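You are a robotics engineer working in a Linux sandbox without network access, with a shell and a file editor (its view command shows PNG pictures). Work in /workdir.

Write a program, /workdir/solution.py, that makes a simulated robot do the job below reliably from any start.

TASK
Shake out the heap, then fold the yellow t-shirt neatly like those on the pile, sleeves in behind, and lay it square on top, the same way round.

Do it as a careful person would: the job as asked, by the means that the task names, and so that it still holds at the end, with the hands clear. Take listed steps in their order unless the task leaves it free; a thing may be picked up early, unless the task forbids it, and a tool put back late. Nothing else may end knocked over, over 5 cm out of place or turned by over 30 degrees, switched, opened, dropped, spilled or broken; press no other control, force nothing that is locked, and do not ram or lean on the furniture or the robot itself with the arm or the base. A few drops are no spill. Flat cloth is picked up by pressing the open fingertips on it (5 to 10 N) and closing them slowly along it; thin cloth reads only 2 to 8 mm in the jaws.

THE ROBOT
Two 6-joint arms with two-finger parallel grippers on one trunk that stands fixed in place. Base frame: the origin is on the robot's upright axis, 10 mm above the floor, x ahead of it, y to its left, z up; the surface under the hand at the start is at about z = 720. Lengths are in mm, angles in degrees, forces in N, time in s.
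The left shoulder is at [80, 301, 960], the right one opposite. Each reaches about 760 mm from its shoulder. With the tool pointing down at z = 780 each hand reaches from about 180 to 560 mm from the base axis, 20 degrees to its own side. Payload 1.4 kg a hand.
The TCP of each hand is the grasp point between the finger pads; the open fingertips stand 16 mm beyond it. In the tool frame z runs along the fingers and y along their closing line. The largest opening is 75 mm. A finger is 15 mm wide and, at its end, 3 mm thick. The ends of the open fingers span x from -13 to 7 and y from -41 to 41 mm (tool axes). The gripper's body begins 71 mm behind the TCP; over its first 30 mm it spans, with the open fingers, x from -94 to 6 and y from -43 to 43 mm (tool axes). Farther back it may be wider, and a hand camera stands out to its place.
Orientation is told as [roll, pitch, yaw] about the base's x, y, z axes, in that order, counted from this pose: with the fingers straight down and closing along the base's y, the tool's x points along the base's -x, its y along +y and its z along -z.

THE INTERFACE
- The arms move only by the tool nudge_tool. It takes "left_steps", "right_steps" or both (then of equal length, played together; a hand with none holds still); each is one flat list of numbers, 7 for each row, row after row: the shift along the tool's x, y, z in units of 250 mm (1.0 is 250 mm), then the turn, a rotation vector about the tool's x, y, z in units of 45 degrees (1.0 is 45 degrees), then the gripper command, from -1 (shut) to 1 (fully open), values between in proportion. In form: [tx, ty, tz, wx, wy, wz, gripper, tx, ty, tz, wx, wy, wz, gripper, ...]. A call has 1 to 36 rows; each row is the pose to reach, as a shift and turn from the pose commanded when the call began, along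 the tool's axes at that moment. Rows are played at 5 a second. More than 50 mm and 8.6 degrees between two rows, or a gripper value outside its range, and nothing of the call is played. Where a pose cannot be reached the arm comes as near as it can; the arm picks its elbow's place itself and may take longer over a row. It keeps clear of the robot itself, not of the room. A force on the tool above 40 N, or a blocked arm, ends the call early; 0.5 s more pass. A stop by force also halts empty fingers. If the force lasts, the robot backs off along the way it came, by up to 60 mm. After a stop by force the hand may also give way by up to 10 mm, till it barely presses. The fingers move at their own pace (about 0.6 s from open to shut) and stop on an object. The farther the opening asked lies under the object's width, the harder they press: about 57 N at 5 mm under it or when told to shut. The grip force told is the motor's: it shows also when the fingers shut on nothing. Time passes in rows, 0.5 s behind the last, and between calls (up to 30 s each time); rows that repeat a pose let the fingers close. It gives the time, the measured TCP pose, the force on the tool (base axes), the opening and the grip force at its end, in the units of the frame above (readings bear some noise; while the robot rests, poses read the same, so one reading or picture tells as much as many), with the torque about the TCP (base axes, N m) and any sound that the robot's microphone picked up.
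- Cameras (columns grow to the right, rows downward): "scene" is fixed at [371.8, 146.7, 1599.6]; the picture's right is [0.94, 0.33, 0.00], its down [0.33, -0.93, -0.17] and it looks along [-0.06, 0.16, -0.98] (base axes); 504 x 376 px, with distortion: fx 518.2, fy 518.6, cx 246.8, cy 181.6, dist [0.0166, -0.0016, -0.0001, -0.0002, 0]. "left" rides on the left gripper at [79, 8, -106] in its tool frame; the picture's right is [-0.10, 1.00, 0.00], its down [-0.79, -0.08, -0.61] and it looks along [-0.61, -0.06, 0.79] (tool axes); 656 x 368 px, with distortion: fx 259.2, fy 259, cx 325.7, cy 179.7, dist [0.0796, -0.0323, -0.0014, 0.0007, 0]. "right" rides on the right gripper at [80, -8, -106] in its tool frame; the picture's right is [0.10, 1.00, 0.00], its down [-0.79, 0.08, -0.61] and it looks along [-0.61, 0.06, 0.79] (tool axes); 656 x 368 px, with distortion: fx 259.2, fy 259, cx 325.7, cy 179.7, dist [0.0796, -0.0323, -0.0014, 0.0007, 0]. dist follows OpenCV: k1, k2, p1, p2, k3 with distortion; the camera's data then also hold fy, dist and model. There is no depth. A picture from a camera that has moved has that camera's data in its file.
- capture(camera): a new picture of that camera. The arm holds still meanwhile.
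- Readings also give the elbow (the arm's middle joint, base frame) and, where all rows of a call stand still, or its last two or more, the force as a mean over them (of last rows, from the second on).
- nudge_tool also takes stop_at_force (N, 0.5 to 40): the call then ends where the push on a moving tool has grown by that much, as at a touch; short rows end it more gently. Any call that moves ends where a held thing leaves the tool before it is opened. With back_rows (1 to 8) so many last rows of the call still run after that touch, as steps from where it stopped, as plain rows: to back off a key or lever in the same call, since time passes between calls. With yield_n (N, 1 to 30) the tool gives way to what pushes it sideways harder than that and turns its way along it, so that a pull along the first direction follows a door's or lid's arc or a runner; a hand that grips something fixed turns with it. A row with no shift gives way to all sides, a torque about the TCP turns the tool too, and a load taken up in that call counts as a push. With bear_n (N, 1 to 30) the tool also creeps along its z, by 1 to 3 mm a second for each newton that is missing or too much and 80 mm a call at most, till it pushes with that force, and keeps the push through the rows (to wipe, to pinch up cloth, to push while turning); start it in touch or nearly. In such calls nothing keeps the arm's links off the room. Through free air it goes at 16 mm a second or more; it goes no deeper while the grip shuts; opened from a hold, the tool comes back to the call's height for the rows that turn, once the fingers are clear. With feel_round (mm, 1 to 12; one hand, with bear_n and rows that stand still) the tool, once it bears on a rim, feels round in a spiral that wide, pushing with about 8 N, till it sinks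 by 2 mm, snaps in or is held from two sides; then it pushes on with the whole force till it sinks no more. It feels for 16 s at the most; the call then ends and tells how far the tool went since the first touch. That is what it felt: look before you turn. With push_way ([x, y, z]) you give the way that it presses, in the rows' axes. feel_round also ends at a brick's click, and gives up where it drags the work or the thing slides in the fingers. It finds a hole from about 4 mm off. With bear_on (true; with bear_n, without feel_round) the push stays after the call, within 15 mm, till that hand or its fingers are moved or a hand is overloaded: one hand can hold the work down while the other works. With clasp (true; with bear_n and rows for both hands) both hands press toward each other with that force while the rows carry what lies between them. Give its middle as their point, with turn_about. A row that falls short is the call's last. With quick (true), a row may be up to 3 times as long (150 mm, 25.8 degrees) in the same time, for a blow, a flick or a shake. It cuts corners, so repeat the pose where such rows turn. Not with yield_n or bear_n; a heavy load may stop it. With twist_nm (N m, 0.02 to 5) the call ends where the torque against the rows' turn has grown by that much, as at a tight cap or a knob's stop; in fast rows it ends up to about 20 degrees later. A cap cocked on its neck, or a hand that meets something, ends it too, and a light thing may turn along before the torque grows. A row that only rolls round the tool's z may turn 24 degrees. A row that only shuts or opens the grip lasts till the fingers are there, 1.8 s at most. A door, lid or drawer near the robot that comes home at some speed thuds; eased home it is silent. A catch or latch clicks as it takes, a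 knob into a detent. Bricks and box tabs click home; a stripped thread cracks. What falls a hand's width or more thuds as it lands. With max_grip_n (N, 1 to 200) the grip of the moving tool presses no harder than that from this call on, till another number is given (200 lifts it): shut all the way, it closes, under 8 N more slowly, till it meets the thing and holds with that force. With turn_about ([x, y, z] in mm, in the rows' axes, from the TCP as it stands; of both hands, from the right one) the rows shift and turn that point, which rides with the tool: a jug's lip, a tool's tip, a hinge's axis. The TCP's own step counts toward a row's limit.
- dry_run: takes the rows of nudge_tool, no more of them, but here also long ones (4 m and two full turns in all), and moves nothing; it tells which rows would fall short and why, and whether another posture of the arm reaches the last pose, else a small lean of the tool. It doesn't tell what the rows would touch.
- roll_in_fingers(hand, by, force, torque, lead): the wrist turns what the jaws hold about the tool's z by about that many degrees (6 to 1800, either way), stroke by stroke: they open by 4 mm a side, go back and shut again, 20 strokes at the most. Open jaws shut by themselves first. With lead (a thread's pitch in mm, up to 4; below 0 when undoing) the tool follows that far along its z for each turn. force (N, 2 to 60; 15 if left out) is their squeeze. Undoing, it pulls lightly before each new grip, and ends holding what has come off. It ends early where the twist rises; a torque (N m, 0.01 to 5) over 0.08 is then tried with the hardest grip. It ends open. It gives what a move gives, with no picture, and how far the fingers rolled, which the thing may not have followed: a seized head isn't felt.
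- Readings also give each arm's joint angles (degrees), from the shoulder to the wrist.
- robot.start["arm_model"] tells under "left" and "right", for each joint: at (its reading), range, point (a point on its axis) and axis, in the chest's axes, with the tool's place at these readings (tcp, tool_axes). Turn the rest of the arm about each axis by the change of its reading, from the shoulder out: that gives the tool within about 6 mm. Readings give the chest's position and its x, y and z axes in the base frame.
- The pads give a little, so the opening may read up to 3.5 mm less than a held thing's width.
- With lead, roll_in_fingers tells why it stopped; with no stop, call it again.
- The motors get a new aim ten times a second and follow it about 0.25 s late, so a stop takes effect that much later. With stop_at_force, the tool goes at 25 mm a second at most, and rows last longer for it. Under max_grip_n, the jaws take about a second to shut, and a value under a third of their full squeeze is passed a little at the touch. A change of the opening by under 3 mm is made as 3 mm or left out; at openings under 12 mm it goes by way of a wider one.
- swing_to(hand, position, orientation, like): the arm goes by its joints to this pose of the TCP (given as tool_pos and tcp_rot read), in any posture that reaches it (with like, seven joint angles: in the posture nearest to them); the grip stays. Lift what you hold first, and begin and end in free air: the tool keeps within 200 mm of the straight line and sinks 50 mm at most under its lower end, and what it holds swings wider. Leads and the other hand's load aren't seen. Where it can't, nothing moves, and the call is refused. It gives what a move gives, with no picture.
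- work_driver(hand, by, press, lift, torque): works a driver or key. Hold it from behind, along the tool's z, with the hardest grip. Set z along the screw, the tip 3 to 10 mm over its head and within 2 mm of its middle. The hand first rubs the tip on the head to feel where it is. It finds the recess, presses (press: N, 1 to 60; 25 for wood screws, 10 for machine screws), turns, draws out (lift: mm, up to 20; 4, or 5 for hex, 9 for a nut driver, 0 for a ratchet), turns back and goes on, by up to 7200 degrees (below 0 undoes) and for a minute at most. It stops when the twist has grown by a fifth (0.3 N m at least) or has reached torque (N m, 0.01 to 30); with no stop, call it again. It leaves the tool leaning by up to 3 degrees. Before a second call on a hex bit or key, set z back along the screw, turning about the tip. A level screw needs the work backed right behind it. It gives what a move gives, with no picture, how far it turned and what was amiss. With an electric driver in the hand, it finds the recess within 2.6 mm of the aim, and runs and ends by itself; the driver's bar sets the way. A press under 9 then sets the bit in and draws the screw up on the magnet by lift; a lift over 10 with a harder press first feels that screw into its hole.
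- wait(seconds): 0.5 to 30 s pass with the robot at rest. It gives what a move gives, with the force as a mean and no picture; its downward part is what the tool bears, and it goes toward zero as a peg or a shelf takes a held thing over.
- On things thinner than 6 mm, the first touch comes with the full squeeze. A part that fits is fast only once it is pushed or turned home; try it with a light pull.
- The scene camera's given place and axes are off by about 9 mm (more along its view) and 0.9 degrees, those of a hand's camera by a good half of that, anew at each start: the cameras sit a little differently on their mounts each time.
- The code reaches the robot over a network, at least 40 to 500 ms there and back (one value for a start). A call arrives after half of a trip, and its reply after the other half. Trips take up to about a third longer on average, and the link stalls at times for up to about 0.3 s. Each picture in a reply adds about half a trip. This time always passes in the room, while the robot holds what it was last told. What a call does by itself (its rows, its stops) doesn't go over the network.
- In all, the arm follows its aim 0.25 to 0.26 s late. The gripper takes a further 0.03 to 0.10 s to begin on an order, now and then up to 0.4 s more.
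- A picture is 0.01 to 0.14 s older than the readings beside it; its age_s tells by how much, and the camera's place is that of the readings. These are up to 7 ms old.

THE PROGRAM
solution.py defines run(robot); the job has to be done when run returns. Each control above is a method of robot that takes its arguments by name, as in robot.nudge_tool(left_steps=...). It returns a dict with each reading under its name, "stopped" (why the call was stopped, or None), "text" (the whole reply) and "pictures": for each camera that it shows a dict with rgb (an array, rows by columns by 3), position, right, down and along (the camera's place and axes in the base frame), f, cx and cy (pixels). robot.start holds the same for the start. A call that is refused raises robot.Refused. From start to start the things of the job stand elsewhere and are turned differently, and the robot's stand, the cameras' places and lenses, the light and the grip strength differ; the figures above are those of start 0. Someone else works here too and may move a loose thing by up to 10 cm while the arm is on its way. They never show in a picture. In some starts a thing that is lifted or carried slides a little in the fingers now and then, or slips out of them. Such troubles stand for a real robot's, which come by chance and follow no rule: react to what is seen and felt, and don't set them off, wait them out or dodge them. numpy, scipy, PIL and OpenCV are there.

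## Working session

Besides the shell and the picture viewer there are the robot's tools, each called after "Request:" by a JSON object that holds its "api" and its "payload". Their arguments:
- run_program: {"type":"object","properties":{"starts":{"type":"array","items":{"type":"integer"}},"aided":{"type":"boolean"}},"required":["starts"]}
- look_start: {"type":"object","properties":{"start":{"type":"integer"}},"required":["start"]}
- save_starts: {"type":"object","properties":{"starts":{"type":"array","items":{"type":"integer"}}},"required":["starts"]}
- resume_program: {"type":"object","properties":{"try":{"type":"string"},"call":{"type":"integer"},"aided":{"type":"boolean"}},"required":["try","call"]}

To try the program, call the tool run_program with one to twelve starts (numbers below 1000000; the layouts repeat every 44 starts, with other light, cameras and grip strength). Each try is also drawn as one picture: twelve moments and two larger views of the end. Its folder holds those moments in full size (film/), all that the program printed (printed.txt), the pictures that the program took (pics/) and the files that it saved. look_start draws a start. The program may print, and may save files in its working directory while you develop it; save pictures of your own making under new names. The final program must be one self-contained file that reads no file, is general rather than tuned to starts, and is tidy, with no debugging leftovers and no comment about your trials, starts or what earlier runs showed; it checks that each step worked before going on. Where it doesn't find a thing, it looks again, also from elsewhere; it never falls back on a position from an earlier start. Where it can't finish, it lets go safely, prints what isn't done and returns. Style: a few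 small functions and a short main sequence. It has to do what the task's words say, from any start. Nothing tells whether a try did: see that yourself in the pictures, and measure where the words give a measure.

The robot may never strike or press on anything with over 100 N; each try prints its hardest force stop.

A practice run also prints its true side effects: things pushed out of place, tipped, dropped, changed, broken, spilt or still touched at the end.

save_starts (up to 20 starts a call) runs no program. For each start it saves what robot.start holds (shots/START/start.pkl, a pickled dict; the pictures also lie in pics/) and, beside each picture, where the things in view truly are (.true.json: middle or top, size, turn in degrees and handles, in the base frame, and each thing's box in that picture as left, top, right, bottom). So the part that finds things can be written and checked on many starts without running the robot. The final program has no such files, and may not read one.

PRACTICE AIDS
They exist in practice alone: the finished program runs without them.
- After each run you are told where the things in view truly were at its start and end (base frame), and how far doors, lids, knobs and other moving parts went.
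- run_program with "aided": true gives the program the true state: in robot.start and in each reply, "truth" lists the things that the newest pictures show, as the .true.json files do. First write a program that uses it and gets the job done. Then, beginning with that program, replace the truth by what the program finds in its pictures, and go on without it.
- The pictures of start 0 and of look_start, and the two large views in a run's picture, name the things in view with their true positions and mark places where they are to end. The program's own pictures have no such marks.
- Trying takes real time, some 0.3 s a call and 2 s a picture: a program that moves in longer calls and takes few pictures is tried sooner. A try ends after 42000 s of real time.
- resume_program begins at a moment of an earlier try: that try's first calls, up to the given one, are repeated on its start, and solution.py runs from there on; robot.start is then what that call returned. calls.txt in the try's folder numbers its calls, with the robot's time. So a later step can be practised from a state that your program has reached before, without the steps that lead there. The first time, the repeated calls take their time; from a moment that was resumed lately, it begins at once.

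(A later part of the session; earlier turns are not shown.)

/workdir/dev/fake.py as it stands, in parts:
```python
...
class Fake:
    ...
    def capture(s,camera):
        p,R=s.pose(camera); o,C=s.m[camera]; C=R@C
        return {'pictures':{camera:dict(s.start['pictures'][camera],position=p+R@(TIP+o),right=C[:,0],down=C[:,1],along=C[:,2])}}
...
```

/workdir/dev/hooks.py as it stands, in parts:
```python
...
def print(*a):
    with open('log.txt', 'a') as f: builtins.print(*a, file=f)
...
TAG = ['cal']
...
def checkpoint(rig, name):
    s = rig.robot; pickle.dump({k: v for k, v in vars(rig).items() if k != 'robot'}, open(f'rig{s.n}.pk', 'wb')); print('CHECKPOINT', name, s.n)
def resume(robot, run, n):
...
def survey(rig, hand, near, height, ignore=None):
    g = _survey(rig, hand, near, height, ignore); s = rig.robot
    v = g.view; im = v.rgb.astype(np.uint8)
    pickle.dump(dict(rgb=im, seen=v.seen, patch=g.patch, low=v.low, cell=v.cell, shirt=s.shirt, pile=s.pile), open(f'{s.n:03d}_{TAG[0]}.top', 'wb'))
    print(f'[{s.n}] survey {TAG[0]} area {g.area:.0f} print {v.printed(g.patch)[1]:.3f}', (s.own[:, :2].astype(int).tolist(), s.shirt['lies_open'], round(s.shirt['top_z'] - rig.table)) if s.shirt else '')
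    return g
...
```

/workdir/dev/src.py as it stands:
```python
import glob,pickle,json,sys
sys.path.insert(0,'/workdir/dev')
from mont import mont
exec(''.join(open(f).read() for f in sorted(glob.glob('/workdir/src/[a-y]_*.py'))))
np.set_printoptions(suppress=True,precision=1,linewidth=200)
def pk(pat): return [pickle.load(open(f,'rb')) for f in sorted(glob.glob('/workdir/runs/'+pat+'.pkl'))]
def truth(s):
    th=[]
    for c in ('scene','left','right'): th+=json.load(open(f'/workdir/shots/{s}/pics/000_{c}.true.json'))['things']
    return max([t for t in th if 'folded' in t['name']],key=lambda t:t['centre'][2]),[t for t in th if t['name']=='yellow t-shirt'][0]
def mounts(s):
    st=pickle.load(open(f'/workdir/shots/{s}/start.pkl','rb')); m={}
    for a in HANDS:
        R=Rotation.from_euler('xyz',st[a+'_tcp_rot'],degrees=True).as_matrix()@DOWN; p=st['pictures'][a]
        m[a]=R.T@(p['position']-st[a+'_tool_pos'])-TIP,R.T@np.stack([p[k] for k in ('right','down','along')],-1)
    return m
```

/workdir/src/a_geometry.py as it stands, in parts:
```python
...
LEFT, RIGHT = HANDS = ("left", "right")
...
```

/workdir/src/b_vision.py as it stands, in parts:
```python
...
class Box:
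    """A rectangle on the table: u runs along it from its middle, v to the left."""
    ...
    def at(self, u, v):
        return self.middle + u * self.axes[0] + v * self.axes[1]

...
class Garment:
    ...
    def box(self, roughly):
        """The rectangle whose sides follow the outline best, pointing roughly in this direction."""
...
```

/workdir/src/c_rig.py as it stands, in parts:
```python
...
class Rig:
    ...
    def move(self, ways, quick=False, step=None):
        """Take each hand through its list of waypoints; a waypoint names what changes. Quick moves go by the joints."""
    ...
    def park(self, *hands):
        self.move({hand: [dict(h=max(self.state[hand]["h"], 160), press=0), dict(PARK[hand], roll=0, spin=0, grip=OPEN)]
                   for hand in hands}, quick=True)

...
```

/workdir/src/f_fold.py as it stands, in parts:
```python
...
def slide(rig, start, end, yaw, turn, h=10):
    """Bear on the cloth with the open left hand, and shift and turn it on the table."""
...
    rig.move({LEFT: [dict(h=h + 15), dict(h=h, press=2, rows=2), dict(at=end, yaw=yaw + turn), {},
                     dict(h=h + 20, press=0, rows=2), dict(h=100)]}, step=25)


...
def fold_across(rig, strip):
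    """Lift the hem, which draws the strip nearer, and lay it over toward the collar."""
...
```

```bash
cd /workdir; cat src/e_spread.py src/f_fold.py
```

```text
# ---------------------------------------------------------------- handling cloth

def pinch(rig, grips, opening, force, clear=70, floor=0):
    """Pick up cloth at each hand's waypoint; where nothing is caught, try a little farther in."""
    rig.move({hand: [dict(h=max(rig.state[hand]["h"], clear)), {"roll": 0, "spin": 0, **grip, "h": clear, "grip": opening}, dict(h=floor + 45)]
              for hand, grip in grips.items()}, quick=True)
    for farther in (0, 8, 16):
        rig.move({hand: [dict(at=grip["at"] + farther * heading(grip["inward"]), h=floor + 25, grip=opening, rows=2), dict(h=floor + 7),
                         dict(h=floor + 1, press=0.6 * force), dict(press=force), dict(grip=0, press=1.3 * force, rows=5),
                         dict(press=force, rows=2), dict(h=floor + 10, press=0)] for hand, grip in grips.items()})
        grips = {hand: grip for hand, grip in grips.items() if not rig.holds(hand)}
        if not grips:
            return
        opening, force = opening + 5, force + 1.5
    raise Failed("the cloth was not caught")


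def carry(rig, ways, **how):
    """Move with cloth in the hands and make sure that it is still there."""
    rig.move(ways, **how)
    if not all(rig.holds(hand) for hand in ways):
        raise Failed("the cloth slipped out")


def abreast(span, way):
    """Waypoints for both hands side by side, from the right hand's (x, y, h, lean)."""
    return {LEFT: [dict(at=(x, y + span), h=h, yaw=20, lean=lean) for x, y, h, lean in way],
            RIGHT: [dict(at=(x, y), h=h, yaw=58, lean=lean) for x, y, h, lean in way]}


def let_go(rig, hands, away):
    rig.move({hand: [dict(grip=35, h=rig.state[hand]["h"] + 2, rows=2),
                     dict(at=rig.state[hand]["at"] + away, h=rig.state[hand]["h"] + 20),
                     dict(h=rig.state[hand]["h"] + 60)] for hand in hands})


def grip_at(hand, spot, inward, lean=20):
    return dict(at=spot, inward=inward, yaw=bearing(spot - ARM_BASE[hand]), lean=lean)


def can_pick(rig, hand, spot, pile):
    """Whether a hand reaches a spot on the table with its camera clear of the table and the pile."""
    joints = rig.aim(hand, dict(grip_at(hand, spot, 0), h=0, roll=0, press=0))
    if joints is None or spot[0] < 225:
        return False
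    tip, axes = pose_for(hand, joints)
    lens = tip + axes @ LENS
    return lens[2] - rig.table > (68 if pile.covers(lens[:2], 35) else 42)


def hand_over(rig, grip):
    """Draw a corner to where the right hand can take it."""
    pinch(rig, {LEFT: dict(grip, yaw=bearing(grip["at"] - ARM_BASE[LEFT]), lean=0)}, 28, 4, clear=150)
    high = np.clip(length(grip["at"] - HANDOVER) / 3, 20, 130)
    carry(rig, {LEFT: [dict(at=(grip["at"] + HANDOVER) / 2, h=high), dict(at=HANDOVER, h=14, yaw=35, lean=0)]})
    let_go(rig, [LEFT], (0, 0))


# ---------------------------------------------------------------- spreading the shirt

def ends(shirt):
    """Grips for the two corners that lie farthest apart: the one nearer to the right arm comes first."""
    hull = cv2.convexHull(shirt.outline.astype(np.float32))[:, 0]
    a, b = np.unravel_index(length(hull[:, None] - hull).argmax(), (len(hull),) * 2)
    near, far = sorted(hull[[a, b]], key=lambda p: length(p - ARM_BASE[RIGHT]))
    along = bearing(far - near)
    return (grip_at(RIGHT, shirt.farthest(along + 180, 12), along),
            grip_at(LEFT, shirt.farthest(along, 12), along + 180))


def shake_out(rig, right, left, clear=150):
    """Lift the shirt by its cuffs, shake it and lay it down with its hem toward the robot."""
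    pinch(rig, {LEFT: left, RIGHT: right}, 28, 4, clear)
    span = 2 * HALF_SHIRT[:, 1].max() - 10
    carry(rig, {hand: [dict(h=clear, lean=42)] + way for hand, way in abreast(span - 100, [(420, 180, 430, 60)]).items()})
    carry(rig, abreast(span, [(420, 180, 430, 60)]), step=25)
    carry(rig, abreast(span, [(480, 180, 480, 72), (380, 180, 400, 52)] * 3 + [(420, 180, 430, 60)]), quick=True, step=140)
    carry(rig, abreast(span, [(250, 225, 400, 50), (245, 225, 310, 40), (390, 220, 160, 40), (530, 215, 85, 40)]), step=38)
    let_go(rig, HANDS, (0, 0))


def turn_over(rig, shirt, pile):
    """Shake the shirt out again with each cuff in the other hand."""
    hand_over(rig, grip_at(LEFT, shirt.farthest(65, 12), -115))
    shirt = survey(rig, LEFT, HANDOVER + [150, 50], 4, pile)
    shake_out(rig, grip_at(RIGHT, shirt.farthest(-140, 12), 40, 34), grip_at(LEFT, shirt.farthest(-50, 12), 130), 80)


def fling(rig, right, left):
    """Take the shirt by the corners of its hem and fling it out flat."""
    pinch(rig, {LEFT: left, RIGHT: right}, 36, 4.5)
    span = length(rig.state[LEFT]["at"] - rig.state[RIGHT]["at"]) + 5
    carry(rig, abreast(span, [(370, 260, 250, 50), (260, 270, 490, 75)]))
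    carry(rig, abreast(span, [(388, 260, 480, 80), (518, 245, 485, 85), (520, 245, 490, 85), (514, 245, 361, 75),
                              (480, 252, 233, 60), (432, 262, 123, 45), (362, 272, 54, 35), (295, 280, 20, 30),
                              (268, 282, 10, 28)]), quick=True, step=145)
    let_go(rig, HANDS, (-20, 0))


def spread_step(rig, shirt, pile):
    """Do what brings the shirt nearer to lying flat on its face, hem toward the robot."""
    right, left = grip_at(RIGHT, shirt.farthest(-135, 20), 45), grip_at(LEFT, shirt.farthest(135, 20), -45)
    hem = left["at"] - right["at"]
    opened = shirt.area > 80000 and 235 < length(hem) < 310 and abs(bearing(hem) - 90) < 25
    print('opened', opened, round(length(hem)), round(bearing(hem)))  # DEV
    if not opened:
        right, left = ends(shirt)
    if opened and shirt.face_up:
        turn_over(rig, shirt, pile)
    elif not can_pick(rig, RIGHT, right["at"], pile):
        hand_over(rig, right)
    elif opened:
        fling(rig, right, dict(left, yaw=20, lean=0))
    else:
        shake_out(rig, right, left)



def set_down(rig):
    """Lower whatever the hands hold, let it go and move them aside."""
    for hand in HANDS:
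        if rig.state[hand]["grip"] < 10 and rig.holds(hand):
            rig.move({hand: [dict(h=max(rig.state[hand]["h"], 120), press=0, roll=0)]})
    for hand, spot in ((LEFT, WORK_MIDDLE + [0, 90]), (RIGHT, HANDOVER + [50, 0])):
        if rig.state[hand]["grip"] < 10 and rig.holds(hand):
            rig.move({hand: [dict(grip_at(hand, spot, 0, 40)), dict(h=70)]})
            let_go(rig, [hand], (0, 0))
        rig.park(hand)


def spread(rig, pile):
    """Work on the shirt until it lies flat on its face, and tell where."""
    near = WORK_MIDDLE
    for _ in range(12):
        rig.park(RIGHT)
        shirt = survey(rig, LEFT, near, 4, pile)
        near = shirt.points.mean(0)
        place, overlap = shirt.as_spread()
        print('spread', place.middle, round(place.direction), round(overlap, 3))  # DEV
        checkpoint(rig, 'spread')  # DEV
        if overlap > 0.9 and not shirt.face_up and abs(place.direction) < 25:
            return place
        try:
            spread_step(rig, shirt, pile)
        except Failed as failure:
            print("starting afresh:", failure)
            set_down(rig)
    raise Failed("the shirt could not be spread out")

# ---------------------------------------------------------------- folding

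def turn_in(rig, place, start, line, high, forward):
    """Take the cloth at a point and lay it over a fold line that runs along the shirt."""
    u, v = place.local(start)
    side, radius = np.sign(v), abs(v) - line
    inward, end = -side * place.axes[1], place.at(u + forward, 2 * side * line - v)
    roll = next((r for r in range(55, 0, -5) if length(end + inward * (35 + 182 * heading(r)[1]) - ARM_BASE[LEFT]) < 560), 0)
    print('roll', roll)  # DEV
    pinch(rig, {LEFT: dict(at=start, inward=bearing(inward), yaw=place.direction, lean=0)}, 30, 4)
    carry(rig, {LEFT: [dict(at=start + (end - start) * (1 - heading(t)[0]) / 2, h=8 + t / 15 + high * radius * heading(t)[1],
                            roll=side * min(roll, t / 2)) for t in range(30, 181, 30)]}, step=30)
    rig.move({LEFT: [dict(at=end + 3 * inward, h=20, grip=16, rows=3), dict(at=end + 35 * inward, h=36, rows=2), dict(h=100)]})


def fold_sides(rig, place, pile):
    """Fold both sides and their sleeves onto the back, leaving a strip as wide as the pile."""
    line = pile.size[1] / 2
    for side in (-1, 1):
        outward = place.direction + 90 * side
        for first, last, high, forward in ((50, 60, 0.8, 0), (240, 390, 0.6, 35)):
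            shirt = survey(rig, LEFT, place.at(210, 0), 6, pile)
            along = place.local(shirt.points)[:, 0]
            start = shirt.farthest(outward, 17, (along > first) & (along < last))
            print('turn in', place.local(start))  # DEV
            turn_in(rig, place, start, line, high, forward)
    return survey(rig, LEFT, place.at(210, 0), 8, pile)


def slide(rig, start, end, yaw, turn, h=10):
    """Bear on the cloth with the open left hand, and shift and turn it on the table."""
    rig.move({LEFT: [dict(at=start, h=110, yaw=yaw, lean=0, roll=0, spin=0, grip=OPEN), dict(h=55)]}, quick=True)
    rig.move({LEFT: [dict(h=h + 15), dict(h=h, press=2, rows=2), dict(at=end, yaw=yaw + turn), {},
                     dict(h=h + 20, press=0, rows=2), dict(h=100)]}, step=25)


def astride(box, u, span, h, lean, spin=0, tilt=0, **more):
    """Waypoints for the hands at both sides of a box, leaning toward each other and closing along it.

    tilt points their tips ahead; spin rolls what they hold forward.
    """
    return {hand: dict(at=box.at(u, side * span / 2), h=h, yaw=box.direction - 72 * side, lean=lean, roll=side * tilt,
                       spin=side * spin, **more) for hand, side in ((LEFT, 1), (RIGHT, -1))}


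def together(*waypoints):
    return {hand: [point[hand] for point in waypoints] for hand in HANDS}


def nip(rig, edge, span, depth, force):
    """Take an edge through all its layers: one finger of each hand pins them, the other sweeps in along the table."""
    def jaws(opening, h, **more):
        return astride(edge, depth - opening / 2, span, h, 22, tilt=12, grip=opening, **more)

    wide = depth + 20
    rig.move(together(jaws(wide, 130), jaws(wide, 60)), quick=True)
    rig.move(together(jaws(wide, 30), jaws(wide, 12), jaws(wide, 4, press=0.6 * force), jaws(wide, 4, press=force),
                      jaws(0, 1, rows=7), jaws(0, 1, rows=2), jaws(0, 12, press=0)))


def fold_across(rig, strip):
    """Lift the hem, which draws the strip nearer, and lay it over toward the collar."""
    span = strip.size[1] - 48
    hem = Box(strip.at(-strip.size[0] / 2, 0), strip.direction)
    nip(rig, hem, span, 25, 5)
    way = [(22, 70, 30, 0), (10, 160, 35, 0), (5, 255, 40, 0), (70, 210, 45, 40), (125, 140, 50, 80),
           (180, 60, 55, 110), (205, 36, 55, 110), (225, 32, 55, 110)]
    carry(rig, together(*[astride(hem, u, span, h, lean, spin) for u, h, lean, spin in way[:3]]), step=30)
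    snap(rig, 'up'); hands(rig)  # DEV
    carry(rig, together(*[astride(hem, u, span, h, lean, spin) for u, h, lean, spin in way[3:]]), step=30)
    snap(rig, 'up')  # DEV
    rig.move(together(astride(hem, 228, span, 32, 55, 110, grip=16, rows=3), astride(hem, 245, span + 50, 50, 55, 110, rows=2),
                      astride(hem, 245, span + 90, 100, 55, 110)))
```

```bash
cd /workdir; cat dev/hooks.py dev/mk2.sh dev/l2.sh dev/fake.py dev/show.py; tail -25 runs/045*/solution.py; ls runs | tail -8
```

```text
# ======== DEV HOOKS
import builtins, json, pickle, time, traceback, glob
np.set_printoptions(suppress=True, precision=1, linewidth=200)
def print(*a):
    with open('log.txt', 'a') as f: builtins.print(*a, file=f)
class Spy:
    def __init__(s, robot, n=0):
        s.r = robot; s.start = robot.start; s.Refused = robot.Refused; s.n = n; s.t0 = time.time(); s.shirt = None; s.pile = None; s.rig = None; s.t = 0
    def __getattr__(s, name):
        def call(**kw):
            s.n += 1
            r = getattr(s.r, name)(**kw)
            for t in r.get('truth', []):
                if name == 'capture' and t['name'] == 'yellow t-shirt': s.shirt = t; s.own = np.array(t['own_corners'] + [t['neck']])
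                if t['name'].startswith('folded') and (s.pile is None or t['centre'][2] >= s.pile['centre'][2] - 5): s.pile = t
            if name == 'nudge_tool' and s.rig:
                rig = s.rig; rig.reading = r; o = f"[{s.n} t={r['time_s']:.0f} w={time.time()-s.t0:.0f}]"
                for a in HANDS:
                    if a + '_steps' in kw:
                        p, R = rig.true_pose(a)
                        o += f" {a[0].upper()} {(p-[0,0,rig.table]).round().astype(int)} l{np.degrees(np.arctan2(-R[2,0],-R[2,2])):.0f} e{(rig.read_pose(a)[0]-rig.command[a][0]).round().astype(int)} g{r[a+'_gripper_width']}"
                print(o, r['stopped'] or '', *[l for l in r['text'].split('\n') if 'out of reach' in l or 'sound' in l])
            return r
        return call
_look = Rig.look
def save(rig, p, name):
    s = rig.robot; f = f'{s.n:03d}_{name}'
    cv2.imwrite(f + '.png', p['rgb'][:, :, ::-1])
    d = {k: v for k, v in p.items() if k not in ('rgb', 'free')}
    if 'place' in p: d.update(position=p['place'], right=p['axes'][:, 0], down=p['axes'][:, 1], along=p['axes'][:, 2]); pickle.dump(dict(p, zt=rig.table, shirt=s.shirt, pile=s.pile), open(f + '.pkl', 'wb'))
    json.dump({**{k: (v.tolist() if isinstance(v, np.ndarray) else v) for k, v in d.items()}, 'shirt': s.shirt, 'zt': float(rig.table)}, open(f + '.json', 'w'))
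def look(self, hand, **where):
    p = _look(self, hand, **where); save(self, p, TAG[0] + '_' + hand); return p
Rig.look = look
TAG = ['cal']
def snap(rig, name='f'):
    save(rig, rig.robot.capture(camera='scene')['pictures']['scene'], name + '_scene')
    s = rig.robot
    if s.shirt: print(f'[{s.n}] own', s.own.astype(int).tolist(), 'open', s.shirt['lies_open'], 'top', round(s.shirt['top_z'] - rig.table))
def checkpoint(rig, name):
    s = rig.robot; pickle.dump({k: v for k, v in vars(rig).items() if k != 'robot'}, open(f'rig{s.n}.pk', 'wb')); print('CHECKPOINT', name, s.n)
def resume(robot, run, n):
    rig = Rig.__new__(Rig); vars(rig).update(pickle.load(open(f'/workdir/runs/{run}/rig{n}.pk', 'rb'))); rig.robot = robot; robot.n = n; robot.rig = rig; [v.setdefault('spin', 0) for v in rig.state.values()]; return rig
_init = Rig.__init__
def init(self, robot): robot.rig = self; _init(self, robot)
Rig.__init__ = init
def run(robot):
    try: main(Spy(robot))
    except Exception: print(traceback.format_exc()); builtins.print('CRASH')
_survey = survey
def survey(rig, hand, near, height, ignore=None):
    g = _survey(rig, hand, near, height, ignore); s = rig.robot
    v = g.view; im = v.rgb.astype(np.uint8)
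    pickle.dump(dict(rgb=im, seen=v.seen, patch=g.patch, low=v.low, cell=v.cell, shirt=s.shirt, pile=s.pile), open(f'{s.n:03d}_{TAG[0]}.top', 'wb'))
    print(f'[{s.n}] survey {TAG[0]} area {g.area:.0f} print {v.printed(g.patch)[1]:.3f}', (s.own[:, :2].astype(int).tolist(), s.shirt['lies_open'], round(s.shirt['top_z'] - rig.table)) if s.shirt else '')
    return g
def hands(rig, name='h'):
    ims = [rig.robot.capture(camera=a)['pictures'][a]['rgb'][60:, 130:530, ::-1] for a in HANDS]
    cv2.imwrite(f'{rig.robot.n:03d}_{name}.hands.png', np.hstack(ims))
#!/bin/bash
cd /workdir; (cat src/[a-y]_*.py dev/hooks.py -) > solution.py; python3 -m py_compile solution.py
#!/bin/bash
cd /workdir; date +%d-%H:%M; d=$(ls -d runs/* | tail -1); grep -v ' l-1[6789] ' $d/log.txt | cut -c1-170 | grep -v -E "^ +(~|File|\^)" | tail -${N:-30}; rm -f view/a.png; [ -n "$1" ] && python3 dev/show.py . "$@"
"""kinematic stand-in: python3 dev/fake.py <<E code using rig E"""
import sys,io,contextlib; sys.path.insert(0,'/workdir/dev')
import colfit as CF
exec(open('/workdir/dev/src.py').read())
BALLS=np.load('/workdir/dev/balls.npy')
class Fake:
    class Refused(Exception): pass
    def __init__(s,n=2):
        s.start=pickle.load(open(f'/workdir/shots/{n}/start.pkl','rb')); s.r=dict(s.start); s.m=mounts(n); s.verbose=1; s.t=0
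    def pose(s,a):
        R=Rotation.from_euler('xyz',s.r[a+'_tcp_rot'],degrees=True).as_matrix()@DOWN; return np.array(s.r[a+'_tool_pos']),R
    def swing_to(s,**k): return s.r
    def capture(s,camera):
        p,R=s.pose(camera); o,C=s.m[camera]; C=R@C
        return {'pictures':{camera:dict(s.start['pictures'][camera],position=p+R@(TIP+o),right=C[:,0],down=C[:,1],along=C[:,2])}}
    def nudge_tool(s,quick=False,**k):
        P0={a:s.pose(a) for a in HANDS}; G=[]; low=[]; near=[]; ln={a:[] for a in HANDS}
        for i in range(len(next(iter(k.values())))//7):
            for a in HANDS:
                if a+'_steps' in k:
                    r=np.array(k[a+'_steps'][7*i:7*i+7]); p,R=P0[a]; p=p+R@r[:3]*250; R=R@Rotation.from_rotvec(r[3:6]*45,degrees=True).as_matrix(); q,Q=s.pose(a)
                    assert length(p-q)<(150 if quick else 50) and np.degrees(Rotation.from_matrix(Q.T@R).magnitude())<(25.8 if quick else 8.6)
                    s.r[a+'_tool_pos']=p; s.r[a+'_tcp_rot']=Rotation.from_matrix(R@DOWN).as_euler('xyz',degrees=True); s.r[a+'_gripper_width']=max(3,(r[6]+1)*37.5)
                    c=p+R@(TIP+LENS); low.append(c[2]-730); near.append(min(c[0],p[0]-23) if abs(p[1])<520 and min(c[2],p[2])<900 else 999); ln[a].append(-Rotation.from_matrix(R@DOWN).as_euler('ZYX',degrees=True)[1])
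            P=[s.pose(a) for a in HANDS]
            G.append(CF.gap(BALLS,np.array([[np.vstack([p+R@TIP,R.T,CF.chain(a,p+R@TIP,R)]) for a,(p,R) in zip(HANDS,P)]]))[0])
        s.t+=.2*len(G)+.7
        if s.verbose or min(G)<15 or min(near)<192 or min(low)<35: print(f'rows {len(G)} gap {min(G):.0f}@{np.argmin(G)} camh {min(low):.0f} camx {min(near):.0f}',*[f'{a[0]} {s.pose(a)[0].round()} lean {min(v):.0f}..{max(v):.0f}' for a,v in ln.items() if v])
        return s.r
robot=Fake(); rig=Rig(robot)
if __name__=='__main__': exec(sys.stdin.read())
# show.py run pats cols scale [x0 x1 y0 y1]
import sys,glob,os,pickle,cv2,numpy as np; sys.path.insert(0,'/workdir/dev')
from mont import mont
def draw(t,box,k,pts=(),polys=()):
    x0,x1,y0,y1=box; c=t['cell']
    X,Y=np.meshgrid(np.arange(x1,x0,-k),np.arange(y1,y0,-k),indexing='ij')
    im=cv2.remap(t['rgb'],((Y-t['low'][1])/c).astype('f'),((X-t['low'][0])/c).astype('f'),cv2.INTER_CUBIC)[:,:,::-1].copy()
    px=lambda q:(int(round((y1-q[1])/k)),int(round((x1-q[0])/k)))
    for x in range(0,1000,100):
        for y in range(-500,1000,100): cv2.drawMarker(im,px((x,y)),(255,0,0),0,3)
        cv2.putText(im,str(x//100),(0,px((x,0))[1]+4),0,.35,(255,80,0))
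    for y in range(-500,1000,100): cv2.putText(im,str(y//100),(px((0,y))[0]-4,im.shape[0]-3),0,.35,(255,80,0))
    if t.get('shirt'):
        for i,q in enumerate(t['shirt']['own_corners']+[t['shirt']['neck']]): cv2.circle(im,px(q),1,(0,0,255),-1); cv2.putText(im,str(i),px(q),0,.35,(0,0,255))
    for q in list(pts)+t.get('marks',[]): cv2.circle(im,px(q),3,(0,140,0),1)
    for P in list(polys)+t.get('polys',[]): cv2.polylines(im,[np.array([px(q) for q in P])],True,(200,0,200))
    return im
def files(run,pat):
    for d in sorted(sum([glob.glob(f'/workdir/runs/{r}'+('' if 'start' in r else '*')) for r in run.split(',')],[]),key=lambda d:(d.split('/')[-1][:3],int(d.split('start')[-1]))):
        for f in sorted(sum([glob.glob(f'{d}/*_{p}.top') for p in pat.split(',')],[])): yield f,d.split('start')[-1]+' '+os.path.basename(f)[:-4]
if __name__=='__main__':
    run,pat,cols,k=sys.argv[1:5]; box=[float(v) for v in sys.argv[5:9]] or [150,800,50,800]
    if run=='.': run=sorted(os.listdir('/workdir/runs'))[-1][:3]
    ims=[];lab=[]
    for f,l in files(run,pat):
        t=pickle.load(open(f,'rb')); b=box
        if len(box)<4:
            i,j=np.nonzero(t['patch']); c=t['low']+t['cell']*np.array([i.min()+i.max(),j.min()+j.max()])/2; b=[c[0]-box[0],c[0]+box[0],c[1]-box[-1],c[1]+box[-1]]
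        ims.append(draw(t,b,float(k))); lab.append(l)
    for f in sorted(glob.glob(f'/workdir/runs/{run}*/*.hands.png')) if 'h' in pat.split(',') else []:
        for im in np.hsplit(cv2.imread(f),2): ims.append(im.copy()); lab.append(f.split('start')[-1][:-10])
    cv2.imwrite('/workdir/view/a.png',mont(ims,int(cols),lab))
def checkpoint(rig, name):
    s = rig.robot; pickle.dump({k: v for k, v in vars(rig).items() if k != 'robot'}, open(f'rig{s.n}.pk', 'wb')); print('CHECKPOINT', name, s.n)
def resume(robot, run, n):
    rig = Rig.__new__(Rig); vars(rig).update(pickle.load(open(f'/workdir/runs/{run}/rig{n}.pk', 'rb'))); rig.robot = robot; robot.n = n; robot.rig = rig; [v.setdefault('spin', 0) for v in rig.state.values()]; return rig
_init = Rig.__init__
def init(self, robot): robot.rig = self; _init(self, robot)
Rig.__init__ = init
def run(robot):
    try: main(Spy(robot))
    except Exception: print(traceback.format_exc()); builtins.print('CRASH')
_survey = survey
def survey(rig, hand, near, height, ignore=None):
    g = _survey(rig, hand, near, height, ignore); s = rig.robot
    v = g.view; im = v.rgb.astype(np.uint8)
    pickle.dump(dict(rgb=im, seen=v.seen, patch=g.patch, low=v.low, cell=v.cell, shirt=s.shirt, pile=s.pile), open(f'{s.n:03d}_{TAG[0]}.top', 'wb'))
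    print(f'[{s.n}] survey {TAG[0]} area {g.area:.0f} print {v.printed(g.patch)[1]:.3f}', (s.own[:, :2].astype(int).tolist(), s.shirt['lies_open'], round(s.shirt['top_z'] - rig.table)) if s.shirt else '')
    return g
def hands(rig, name='h'):
    ims = [rig.robot.capture(camera=a)['pictures'][a]['rgb'][60:, 130:530, ::-1] for a in HANDS]
    cv2.imwrite(f'{rig.robot.n:03d}_{name}.hands.png', np.hstack(ims))
def main(robot):
    rig = resume(robot, '044_start7', 180); pile = Box(*rig.pb); TAG[0]='sd'
    fold_across(rig,Box((448.9,303.5),1.5,(418,173))); rig.park(RIGHT)
    b = survey(rig, LEFT, np.array([400,330]), 15, pile).box(0); print(b.middle, b.direction, b.size)
    checkpoint(rig, 'packet')
038_start7
039_start7
040_start7
041_start7
042_start7
043_start7
044_start7
045_start7
```

View /workdir/start0/pics/000_scene.png

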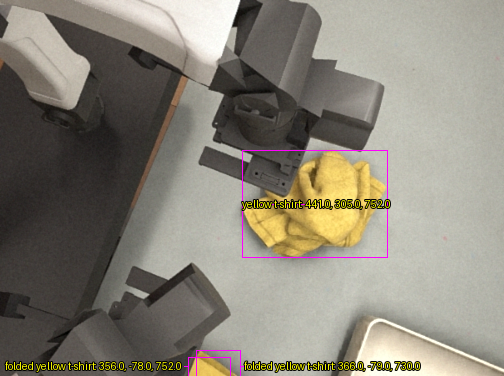

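```bash
cd /workdir; sed -i 's/span, h, 22, tilt=12/span, h, 33, tilt=12/; s/way = \[(22, 70, 30, 0), (10, 160, 35, 0)/way = [(22, 70, 35, 0), (10, 160, 38, 0)/' src/f_fold.py
python3 dev/fake.py <<'E'
hands=snap=lambda *a:0
rig.park(LEFT,RIGHT)
fold_across(rig,Box((448.9,303.5),1.5,(418,173)))
E
dev/mk2.sh <<'E'
def main(robot):
    rig = resume(robot, '044_start7', 180); pile = Box(*rig.pb); TAG[0]='sd'
    fold_across(rig,Box((448.9,303.5),1.5,(418,173))); rig.park(RIGHT)
    b = survey(rig, LEFT, np.array([400,330]), 15, pile).box(0); print(b.middle, b.direction, b.size)
    checkpoint(rig, 'packet')
E
```

```text
rows 7 gap 193@0 camh 328 camx 999 l [227. 635. 967.] lean -0..10 r [ 284. -480.  987.] lean -0..10
rows 11 gap 54@9 camh 118 camx 161 l [228. 369. 806.] lean 10..35 r [239. 225. 807.] lean 11..33
rows 14 gap 57@13 camh 44 camx 173 l [257. 371. 759.] lean 33..35 r [260. 227. 759.] lean 29..33
rows 12 gap 66@0 camh 92 camx 201 l [ 237.  370. 1002.] lean 31..39 r [ 243.  224. 1002.] lean 34..40
rows 19 gap 98@0 camh 128 camx 244 l [456. 377. 775.] lean -16..37 r [460. 230. 775.] lean -16..40
rows 7 gap 130@2 camh 128 camx 364 l [475. 423. 843.] lean -16..-16 r [481. 186. 843.] lean -16..-16
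```

```bash
cd /workdir; python3 - <<'E'
import re
s=open('src/f_fold.py').read()
s=s.replace("lean=lean, roll=side * tilt,","lean=lean + 4 * side, roll=side * tilt,").replace("span, h, 33, tilt=12","span, h, 30, tilt=12")
s=s.replace("""    way = [(22, 70, 35, 0), (10, 160, 38, 0)""","""    hands(rig)  # DEV
    hem = Box(hem.at(240 - hem.middle[0], 0), hem.direction)
    way = [(60, 70, 33, 0), (30, 160, 38, 0)""")
open('src/f_fold.py','w').write(s)
E
python3 dev/fake.py <<'E'
hands=snap=lambda *a:0
rig.park(LEFT,RIGHT)
slide(rig,(400,303),(450,303),0,0,7)
fold_across(rig,Box((495,303.5),1.5,(418,173)))
E
dev/mk2.sh <<'E'
def main(robot):
    rig = resume(robot, '044_start7', 180); pile = Box(*rig.pb); TAG[0]='sd'
    slide(rig,(490,303),(545,303),0,0,7)
    b = survey(rig, LEFT, np.array([490,330]), 8, pile).box(0); print(b.middle, b.direction, b.size)
    rig.sb=(b.middle, b.direction, b.size); checkpoint(rig, 'strip')
    fold_across(rig,b); rig.park(RIGHT)
    b = survey(rig, LEFT, np.array([400,330]), 15, pile).box(0); print(b.middle, b.direction, b.size)
    checkpoint(rig, 'packet')
E
```

```text
rows 7 gap 193@0 camh 328 camx 999 l [227. 635. 967.] lean -0..10 r [ 284. -480.  987.] lean -0..10
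rows 5 gap 498@3 camh 177 camx 316 l [397. 303. 801.] lean -0..7
rows 13 gap 505@0 camh 126 camx 316 l [447. 303. 846.] lean -1..-0
rows 11 gap 41@10 camh 119 camx 218 l [280. 370. 807.] lean 1..34 r [284. 227. 807.] lean 11..26
rows 14 gap 41@0 camh 55 camx 212 l [303. 371. 759.] lean 34..34 r [307. 228. 759.] lean 22..26
rows 12 gap 54@0 camh 89 camx 226 l [ 237.  368. 1002.] lean 31..42 r [ 243.  223. 1002.] lean 27..36
rows 20 gap 97@0 camh 122 camx 243 l [456. 377. 774.] lean -17..40 r [461. 230. 776.] lean -15..37
rows 7 gap 130@1 camh 122 camx 362 l [475. 422. 843.] lean -17..-16 r [482. 185. 844.] lean -15..-15
```

Request:
{"api": "resume_program", "payload": {"try": "044_start7", "call": 180, "aided": true}}

```text
start 7: the program ran to its end; ended at 304 s after 22 calls; force stops 0; side effects: none; picture: runs/046_start7/film.png
truly, at the start (base frame, mm): yellow t-shirt middle [401.0, 321.0, 771.0], its own corners (two of the hem, then the upper outer ends) [[406.0, 242.0, 741.0], [397.0, 314.0, 741.0], [499.0, 371.0, 741.0], [324.0, 266.0, 741.0]], the middle of its top edge [423.0, 405.0, 745.0], 20% lying open; folded yellow t-shirt middle [319.0, -70.0, 771.0], turned -103.0 degrees; folded yellow t-shirt middle [329.0, -70.0, 750.0], turned -105.0 degrees
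truly, at the end (base frame, mm): yellow t-shirt middle [399.0, 308.0, 755.0], its own corners (two of the hem, then the upper outer ends) [[492.0, 256.0, 763.0], [461.0, 401.0, 759.0], [412.0, 291.0, 764.0], [412.0, 320.0, 750.0]], the middle of its top edge [518.0, 321.0, 743.0], 29% lying open
```

```bash
cd /workdir; dev/l2.sh sd,h 3 1.5 200 740 130 480
```

```text
04-03:40
[181 t=268 w=1] L [493 307  61] l0 e[3 4 6] g74.8 
[182 t=272 w=17] L [544 304  95] l4 e[-1  1 -5] g74.8 
[186] survey sd area 73196 print 0.000 ([[303, 289], [295, 331], [595, 299], [601, 322], [704, 321]], 0.5, 43)
[484.2 303.3] 2.8504841427121104 [415.9 174.5]
CHECKPOINT strip 186
[187 t=279 w=22] L [278 359  70] l34 e[2 3 4] g45.2 R [286 226  71] l26 e[ 4 -4  6] g45.5 
[188 t=283 w=46] L [297 355  15] l36 e[-1 -3 -3] g2.3 R [304 229  11] l26 e[-1 -2 -5] g2.0 
[191 t=287 w=91] L [245 357 260] l35 e[ 3  2 -1] g2.0 R [249 228 258] l37 e[ 1 -1 -3] g2.0 
[192] own [[267, 287, 996], [263, 314, 999], [407, 294, 771], [410, 320, 751], [516, 319, 743]] open 0.33 top 272
[195 t=294 w=139] L [463 367  35] l-28 e[1 1 0] g2.0 R [465 241  37] l-23 e[-3  2  2] g2.0 
[196] own [[494, 256, 761], [464, 397, 761], [413, 291, 764], [412, 320, 750], [518, 321, 743]] open 0.28 top 66
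[197 t=296 w=159] L [479 409 102] l-31 e[-1 -2 -1] g16.2 R [492 195  98] l-23 e[ 2  0 -5] g15.9 
[198 t=299 w=161] R [ 291 -480  241] l10 e[ 1  0 -1] g74.8 
[202] survey sd area 41560 print 0.000 ([[492, 256], [461, 401], [412, 291], [412, 320], [518, 321]], 0.29, 66)
[397.  302.1] 3.972897940971477 [219.3 189.7]
CHECKPOINT packet 202
```

View /workdir/view/a.png

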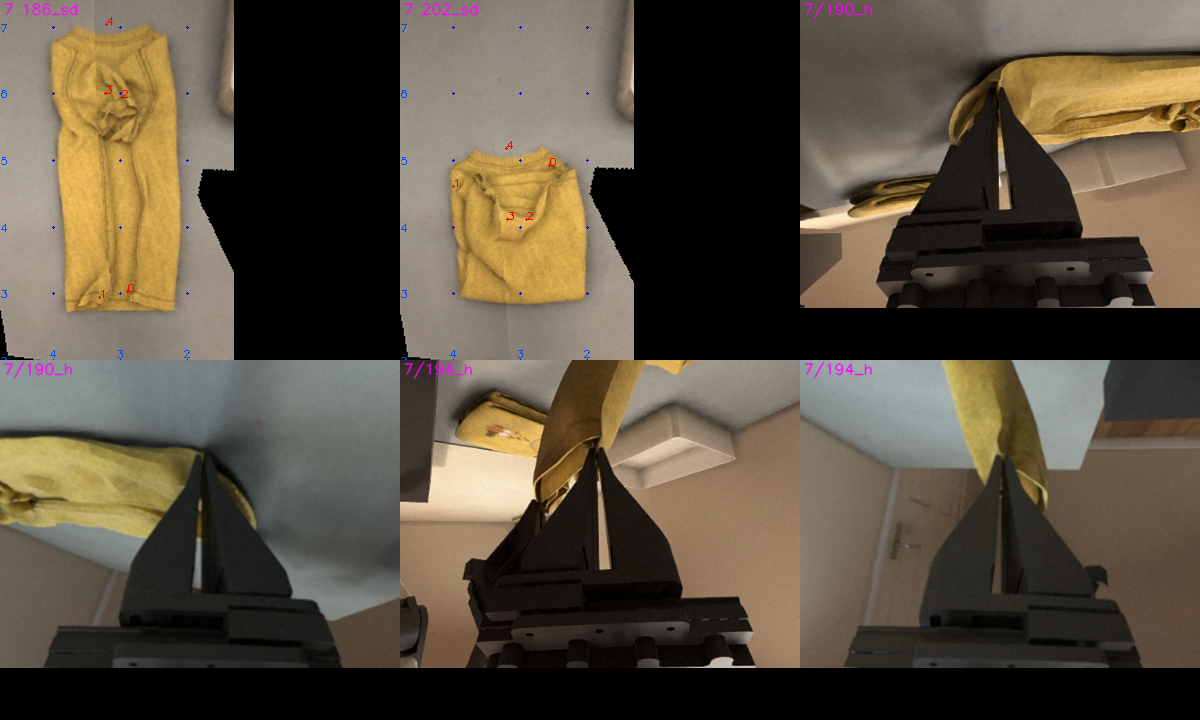

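```bash
cd /workdir
cat > dev/tp.py <<'E'
def tp(rig, hand, at, yaw, lean, roll, opening, force, pin=(0, 0), rows=5, up=45, h0=1, keep=False):
    at = np.array(at, float); pin = np.array(pin, float)
    lift = opening / 2 * abs(np.sin(np.radians(roll)))
    rig.move({hand: [dict(h=max(100, rig.state[hand]['h'])), dict(at=at, yaw=yaw, lean=lean, roll=roll, spin=0, grip=opening, h=100), dict(h=60)]}, quick=True)
    rig.move({hand: [dict(h=30 + lift), dict(h=12 + lift), dict(h=h0 + lift, press=.6 * force), dict(press=force)]})
    rig.move({hand: [dict(grip=0, at=at + pin, h=h0, press=force, rows=rows), dict(rows=2), dict(h=12, press=0), dict(h=up)]})
    im = rig.robot.capture(camera=hand)['pictures'][hand]['rgb'][100:300, 200:460, ::-1]
    print('TP', yaw, lean, roll, opening, force, pin, '->', rig.reading[hand + '_gripper_width'])
    cv2.imwrite(f'{rig.robot.n:03d}_h.hand.png', im)
    if not keep: rig.move({hand: [dict(h=14), dict(grip=opening, at=at, h=14 + lift, rows=3), dict(h=70)]})
E
python3 - <<'E'
s=open('/workdir/dev/show.py').read()
s=s.replace("    cv2.imwrite('/workdir/view/a.png'","    for f in sorted(glob.glob(f'/workdir/runs/{run}*/*.hand.png')) if 'h' in pat.split(',') else []: ims.append(cv2.imread(f)); lab.append(f.split('start')[-1][:-9])\n    cv2.imwrite('/workdir/view/a.png'")
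open('/workdir/dev/show.py','w').write(s)
E
cat dev/mont.py
(cat dev/tp.py; cat <<'E'
def main(robot):
    rig = resume(robot, '046_start7', 186); pile = Box(*rig.pb); TAG[0]='sd'
    tp(rig, LEFT, (312,358), -70, 34, 0, 60, 8)
    tp(rig, LEFT, (312,228), -70, 0, 0, 50, 8)
    tp(rig, LEFT, (420,235), -70, 30, 0, 50, 5)
    tp(rig, LEFT, (420,375), 0, 0, -35, 50, 4, (0,-15))
    tp(rig, LEFT, (370,222), 0, 0, 20, 50, 4, (0,15))
    tp(rig, LEFT, (310,350), 0, 0, 0, 50, 8)
E
) | dev/mk2.sh
```

```text
import cv2,sys,numpy as np
def mont(ims,cols,labels=None,w=None):
    out=[]
    for i,im in enumerate(ims):
        if isinstance(im,str): im=cv2.imread(im)
        if w: im=cv2.resize(im,(w,int(im.shape[0]*w/im.shape[1])),interpolation=cv2.INTER_AREA if w<im.shape[1] else cv2.INTER_CUBIC)
        im=im.copy()
        if im.ndim==2: im=cv2.cvtColor(im,cv2.COLOR_GRAY2BGR)
        if labels: cv2.putText(im,str(labels[i]),(3,14),0,0.5,(255,0,255),1,cv2.LINE_AA)
        out.append(im)
    H=max(i.shape[0] for i in out);W=max(i.shape[1] for i in out)
    rows=(len(out)+cols-1)//cols
    M=np.zeros((rows*H,cols*W,3),np.uint8)
    for i,im in enumerate(out):
        M[i//cols*H:i//cols*H+im.shape[0],i%cols*W:i%cols*W+im.shape[1]]=im
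    return M
if __name__=='__main__':
    o,cols,w=sys.argv[1:4]; fs=sys.argv[4:]
    cv2.imwrite(o,mont(fs,int(cols),[f.replace('/pics','')[-26:-4] for f in fs],int(w)))
```

Request:
{"api": "resume_program", "payload": {"try": "046_start7", "call": 186, "aided": true}}

```text
start 7: the program ran to its end; ended at 357 s after 30 calls; force stops 0; side effects: none; picture: runs/047_start7/film.png
truly, at the start (base frame, mm): yellow t-shirt middle [401.0, 321.0, 771.0], its own corners (two of the hem, then the upper outer ends) [[406.0, 242.0, 741.0], [397.0, 314.0, 741.0], [499.0, 371.0, 741.0], [324.0, 266.0, 741.0]], the middle of its top edge [423.0, 405.0, 745.0], 20% lying open; folded yellow t-shirt middle [319.0, -70.0, 771.0], turned -103.0 degrees; folded yellow t-shirt middle [329.0, -70.0, 750.0], turned -105.0 degrees
truly, at the end (base frame, mm): yellow t-shirt middle [463.0, 297.0, 749.0], its own corners (two of the hem, then the upper outer ends) [[257.0, 265.0, 754.0], [264.0, 315.0, 756.0], [543.0, 273.0, 771.0], [545.0, 304.0, 751.0]], the middle of its top edge [653.0, 298.0, 742.0], 46% lying open; folded yellow t-shirt middle [329.0, -70.0, 750.0], turned -105.0 degrees; folded yellow t-shirt middle [319.0, -70.0, 771.0], turned -103.0 degrees
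```

```bash
cd /workdir; dev/l2.sh h 3 1.5
```

```text
04-03:49
[187 t=278 w=1] L [314 362  69] l34 e[2 4 4] g60.3 
[188 t=280 w=7] L [309 357   8] l34 e[7 5 9] g60.3 
[189 t=284 w=41] L [314 357  51] l35 e[ 2 -2  0] g5.2 
TP -70 34 0 60 8 [0. 0.] -> 5.2
[191 t=287 w=66] L [312 358  74] l34 e[ 0  0 -2] g60.0 
[192 t=289 w=67] L [315 229  61] l0 e[3 1 1] g50.2 
[193 t=290 w=73] L [312 230   2] l-0 e[ 9 -2  8] g49.9 
[194 t=303 w=157] L [314 232  44] l-0 e[ 2  4 -1] g4.1 
TP -70 0 0 50 8 [0. 0.] -> 4.1
[196 t=306 w=174] L [311 231  69] l-0 e[-1  3 -1] g50.2 
[197 t=308 w=174] L [421 237  67] l30 e[1 2 2] g50.2 
[198 t=310 w=180] L [420 234   7] l30 e[12 -1 12] g50.2 
[199 t=318 w=242] L [418 234  44] l30 e[-2 -1 -6] g5.5 
TP -70 30 0 50 5 [0. 0.] -> 5.5
[201 t=320 w=259] L [420 235  73] l30 e[ 0  0 -2] g50.5 
[202 t=322 w=260] L [420 378  61] l0 e[0 3 2] g50.5 
[203 t=324 w=261] L [419 376  16] l-0 e[3 3 9] g50.2 
[204 t=327 w=275] L [420 358  42] l-0 e[ 0 -2 -3] g3.5 
TP 0 0 -35 50 4 [  0. -15.] -> 3.5
[206 t=329 w=289] L [420 372  65] l-1 e[ 0 -3 -5] g49.6 
[207 t=331 w=290] L [368 222  63] l-0 e[-2  0  3] g49.6 
[208 t=333 w=293] L [366 223   9] l-1 e[0 0 5] g49.6 
[209 t=335 w=305] L [369 237  42] l-0 e[-1  0 -3] g3.8 
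TP 0 0 20 50 4 [ 0. 15.] -> 3.8
[211 t=338 w=316] L [370 225  68] l-0 e[ 0  3 -2] g50.5 
[212 t=339 w=317] L [310 352  62] l0 e[0 2 2] g50.5 
[213 t=341 w=322] L [310 351   2] l-0 e[8 2 9] g50.2 
[214 t=354 w=417] L [310 348  46] l-0 e[ 0 -2  1] g3.8 
TP 0 0 0 50 8 [0. 0.] -> 3.8
[216 t=357 w=428] L [311 348  71] l-0 e[ 1 -2  1] g50.5 
```

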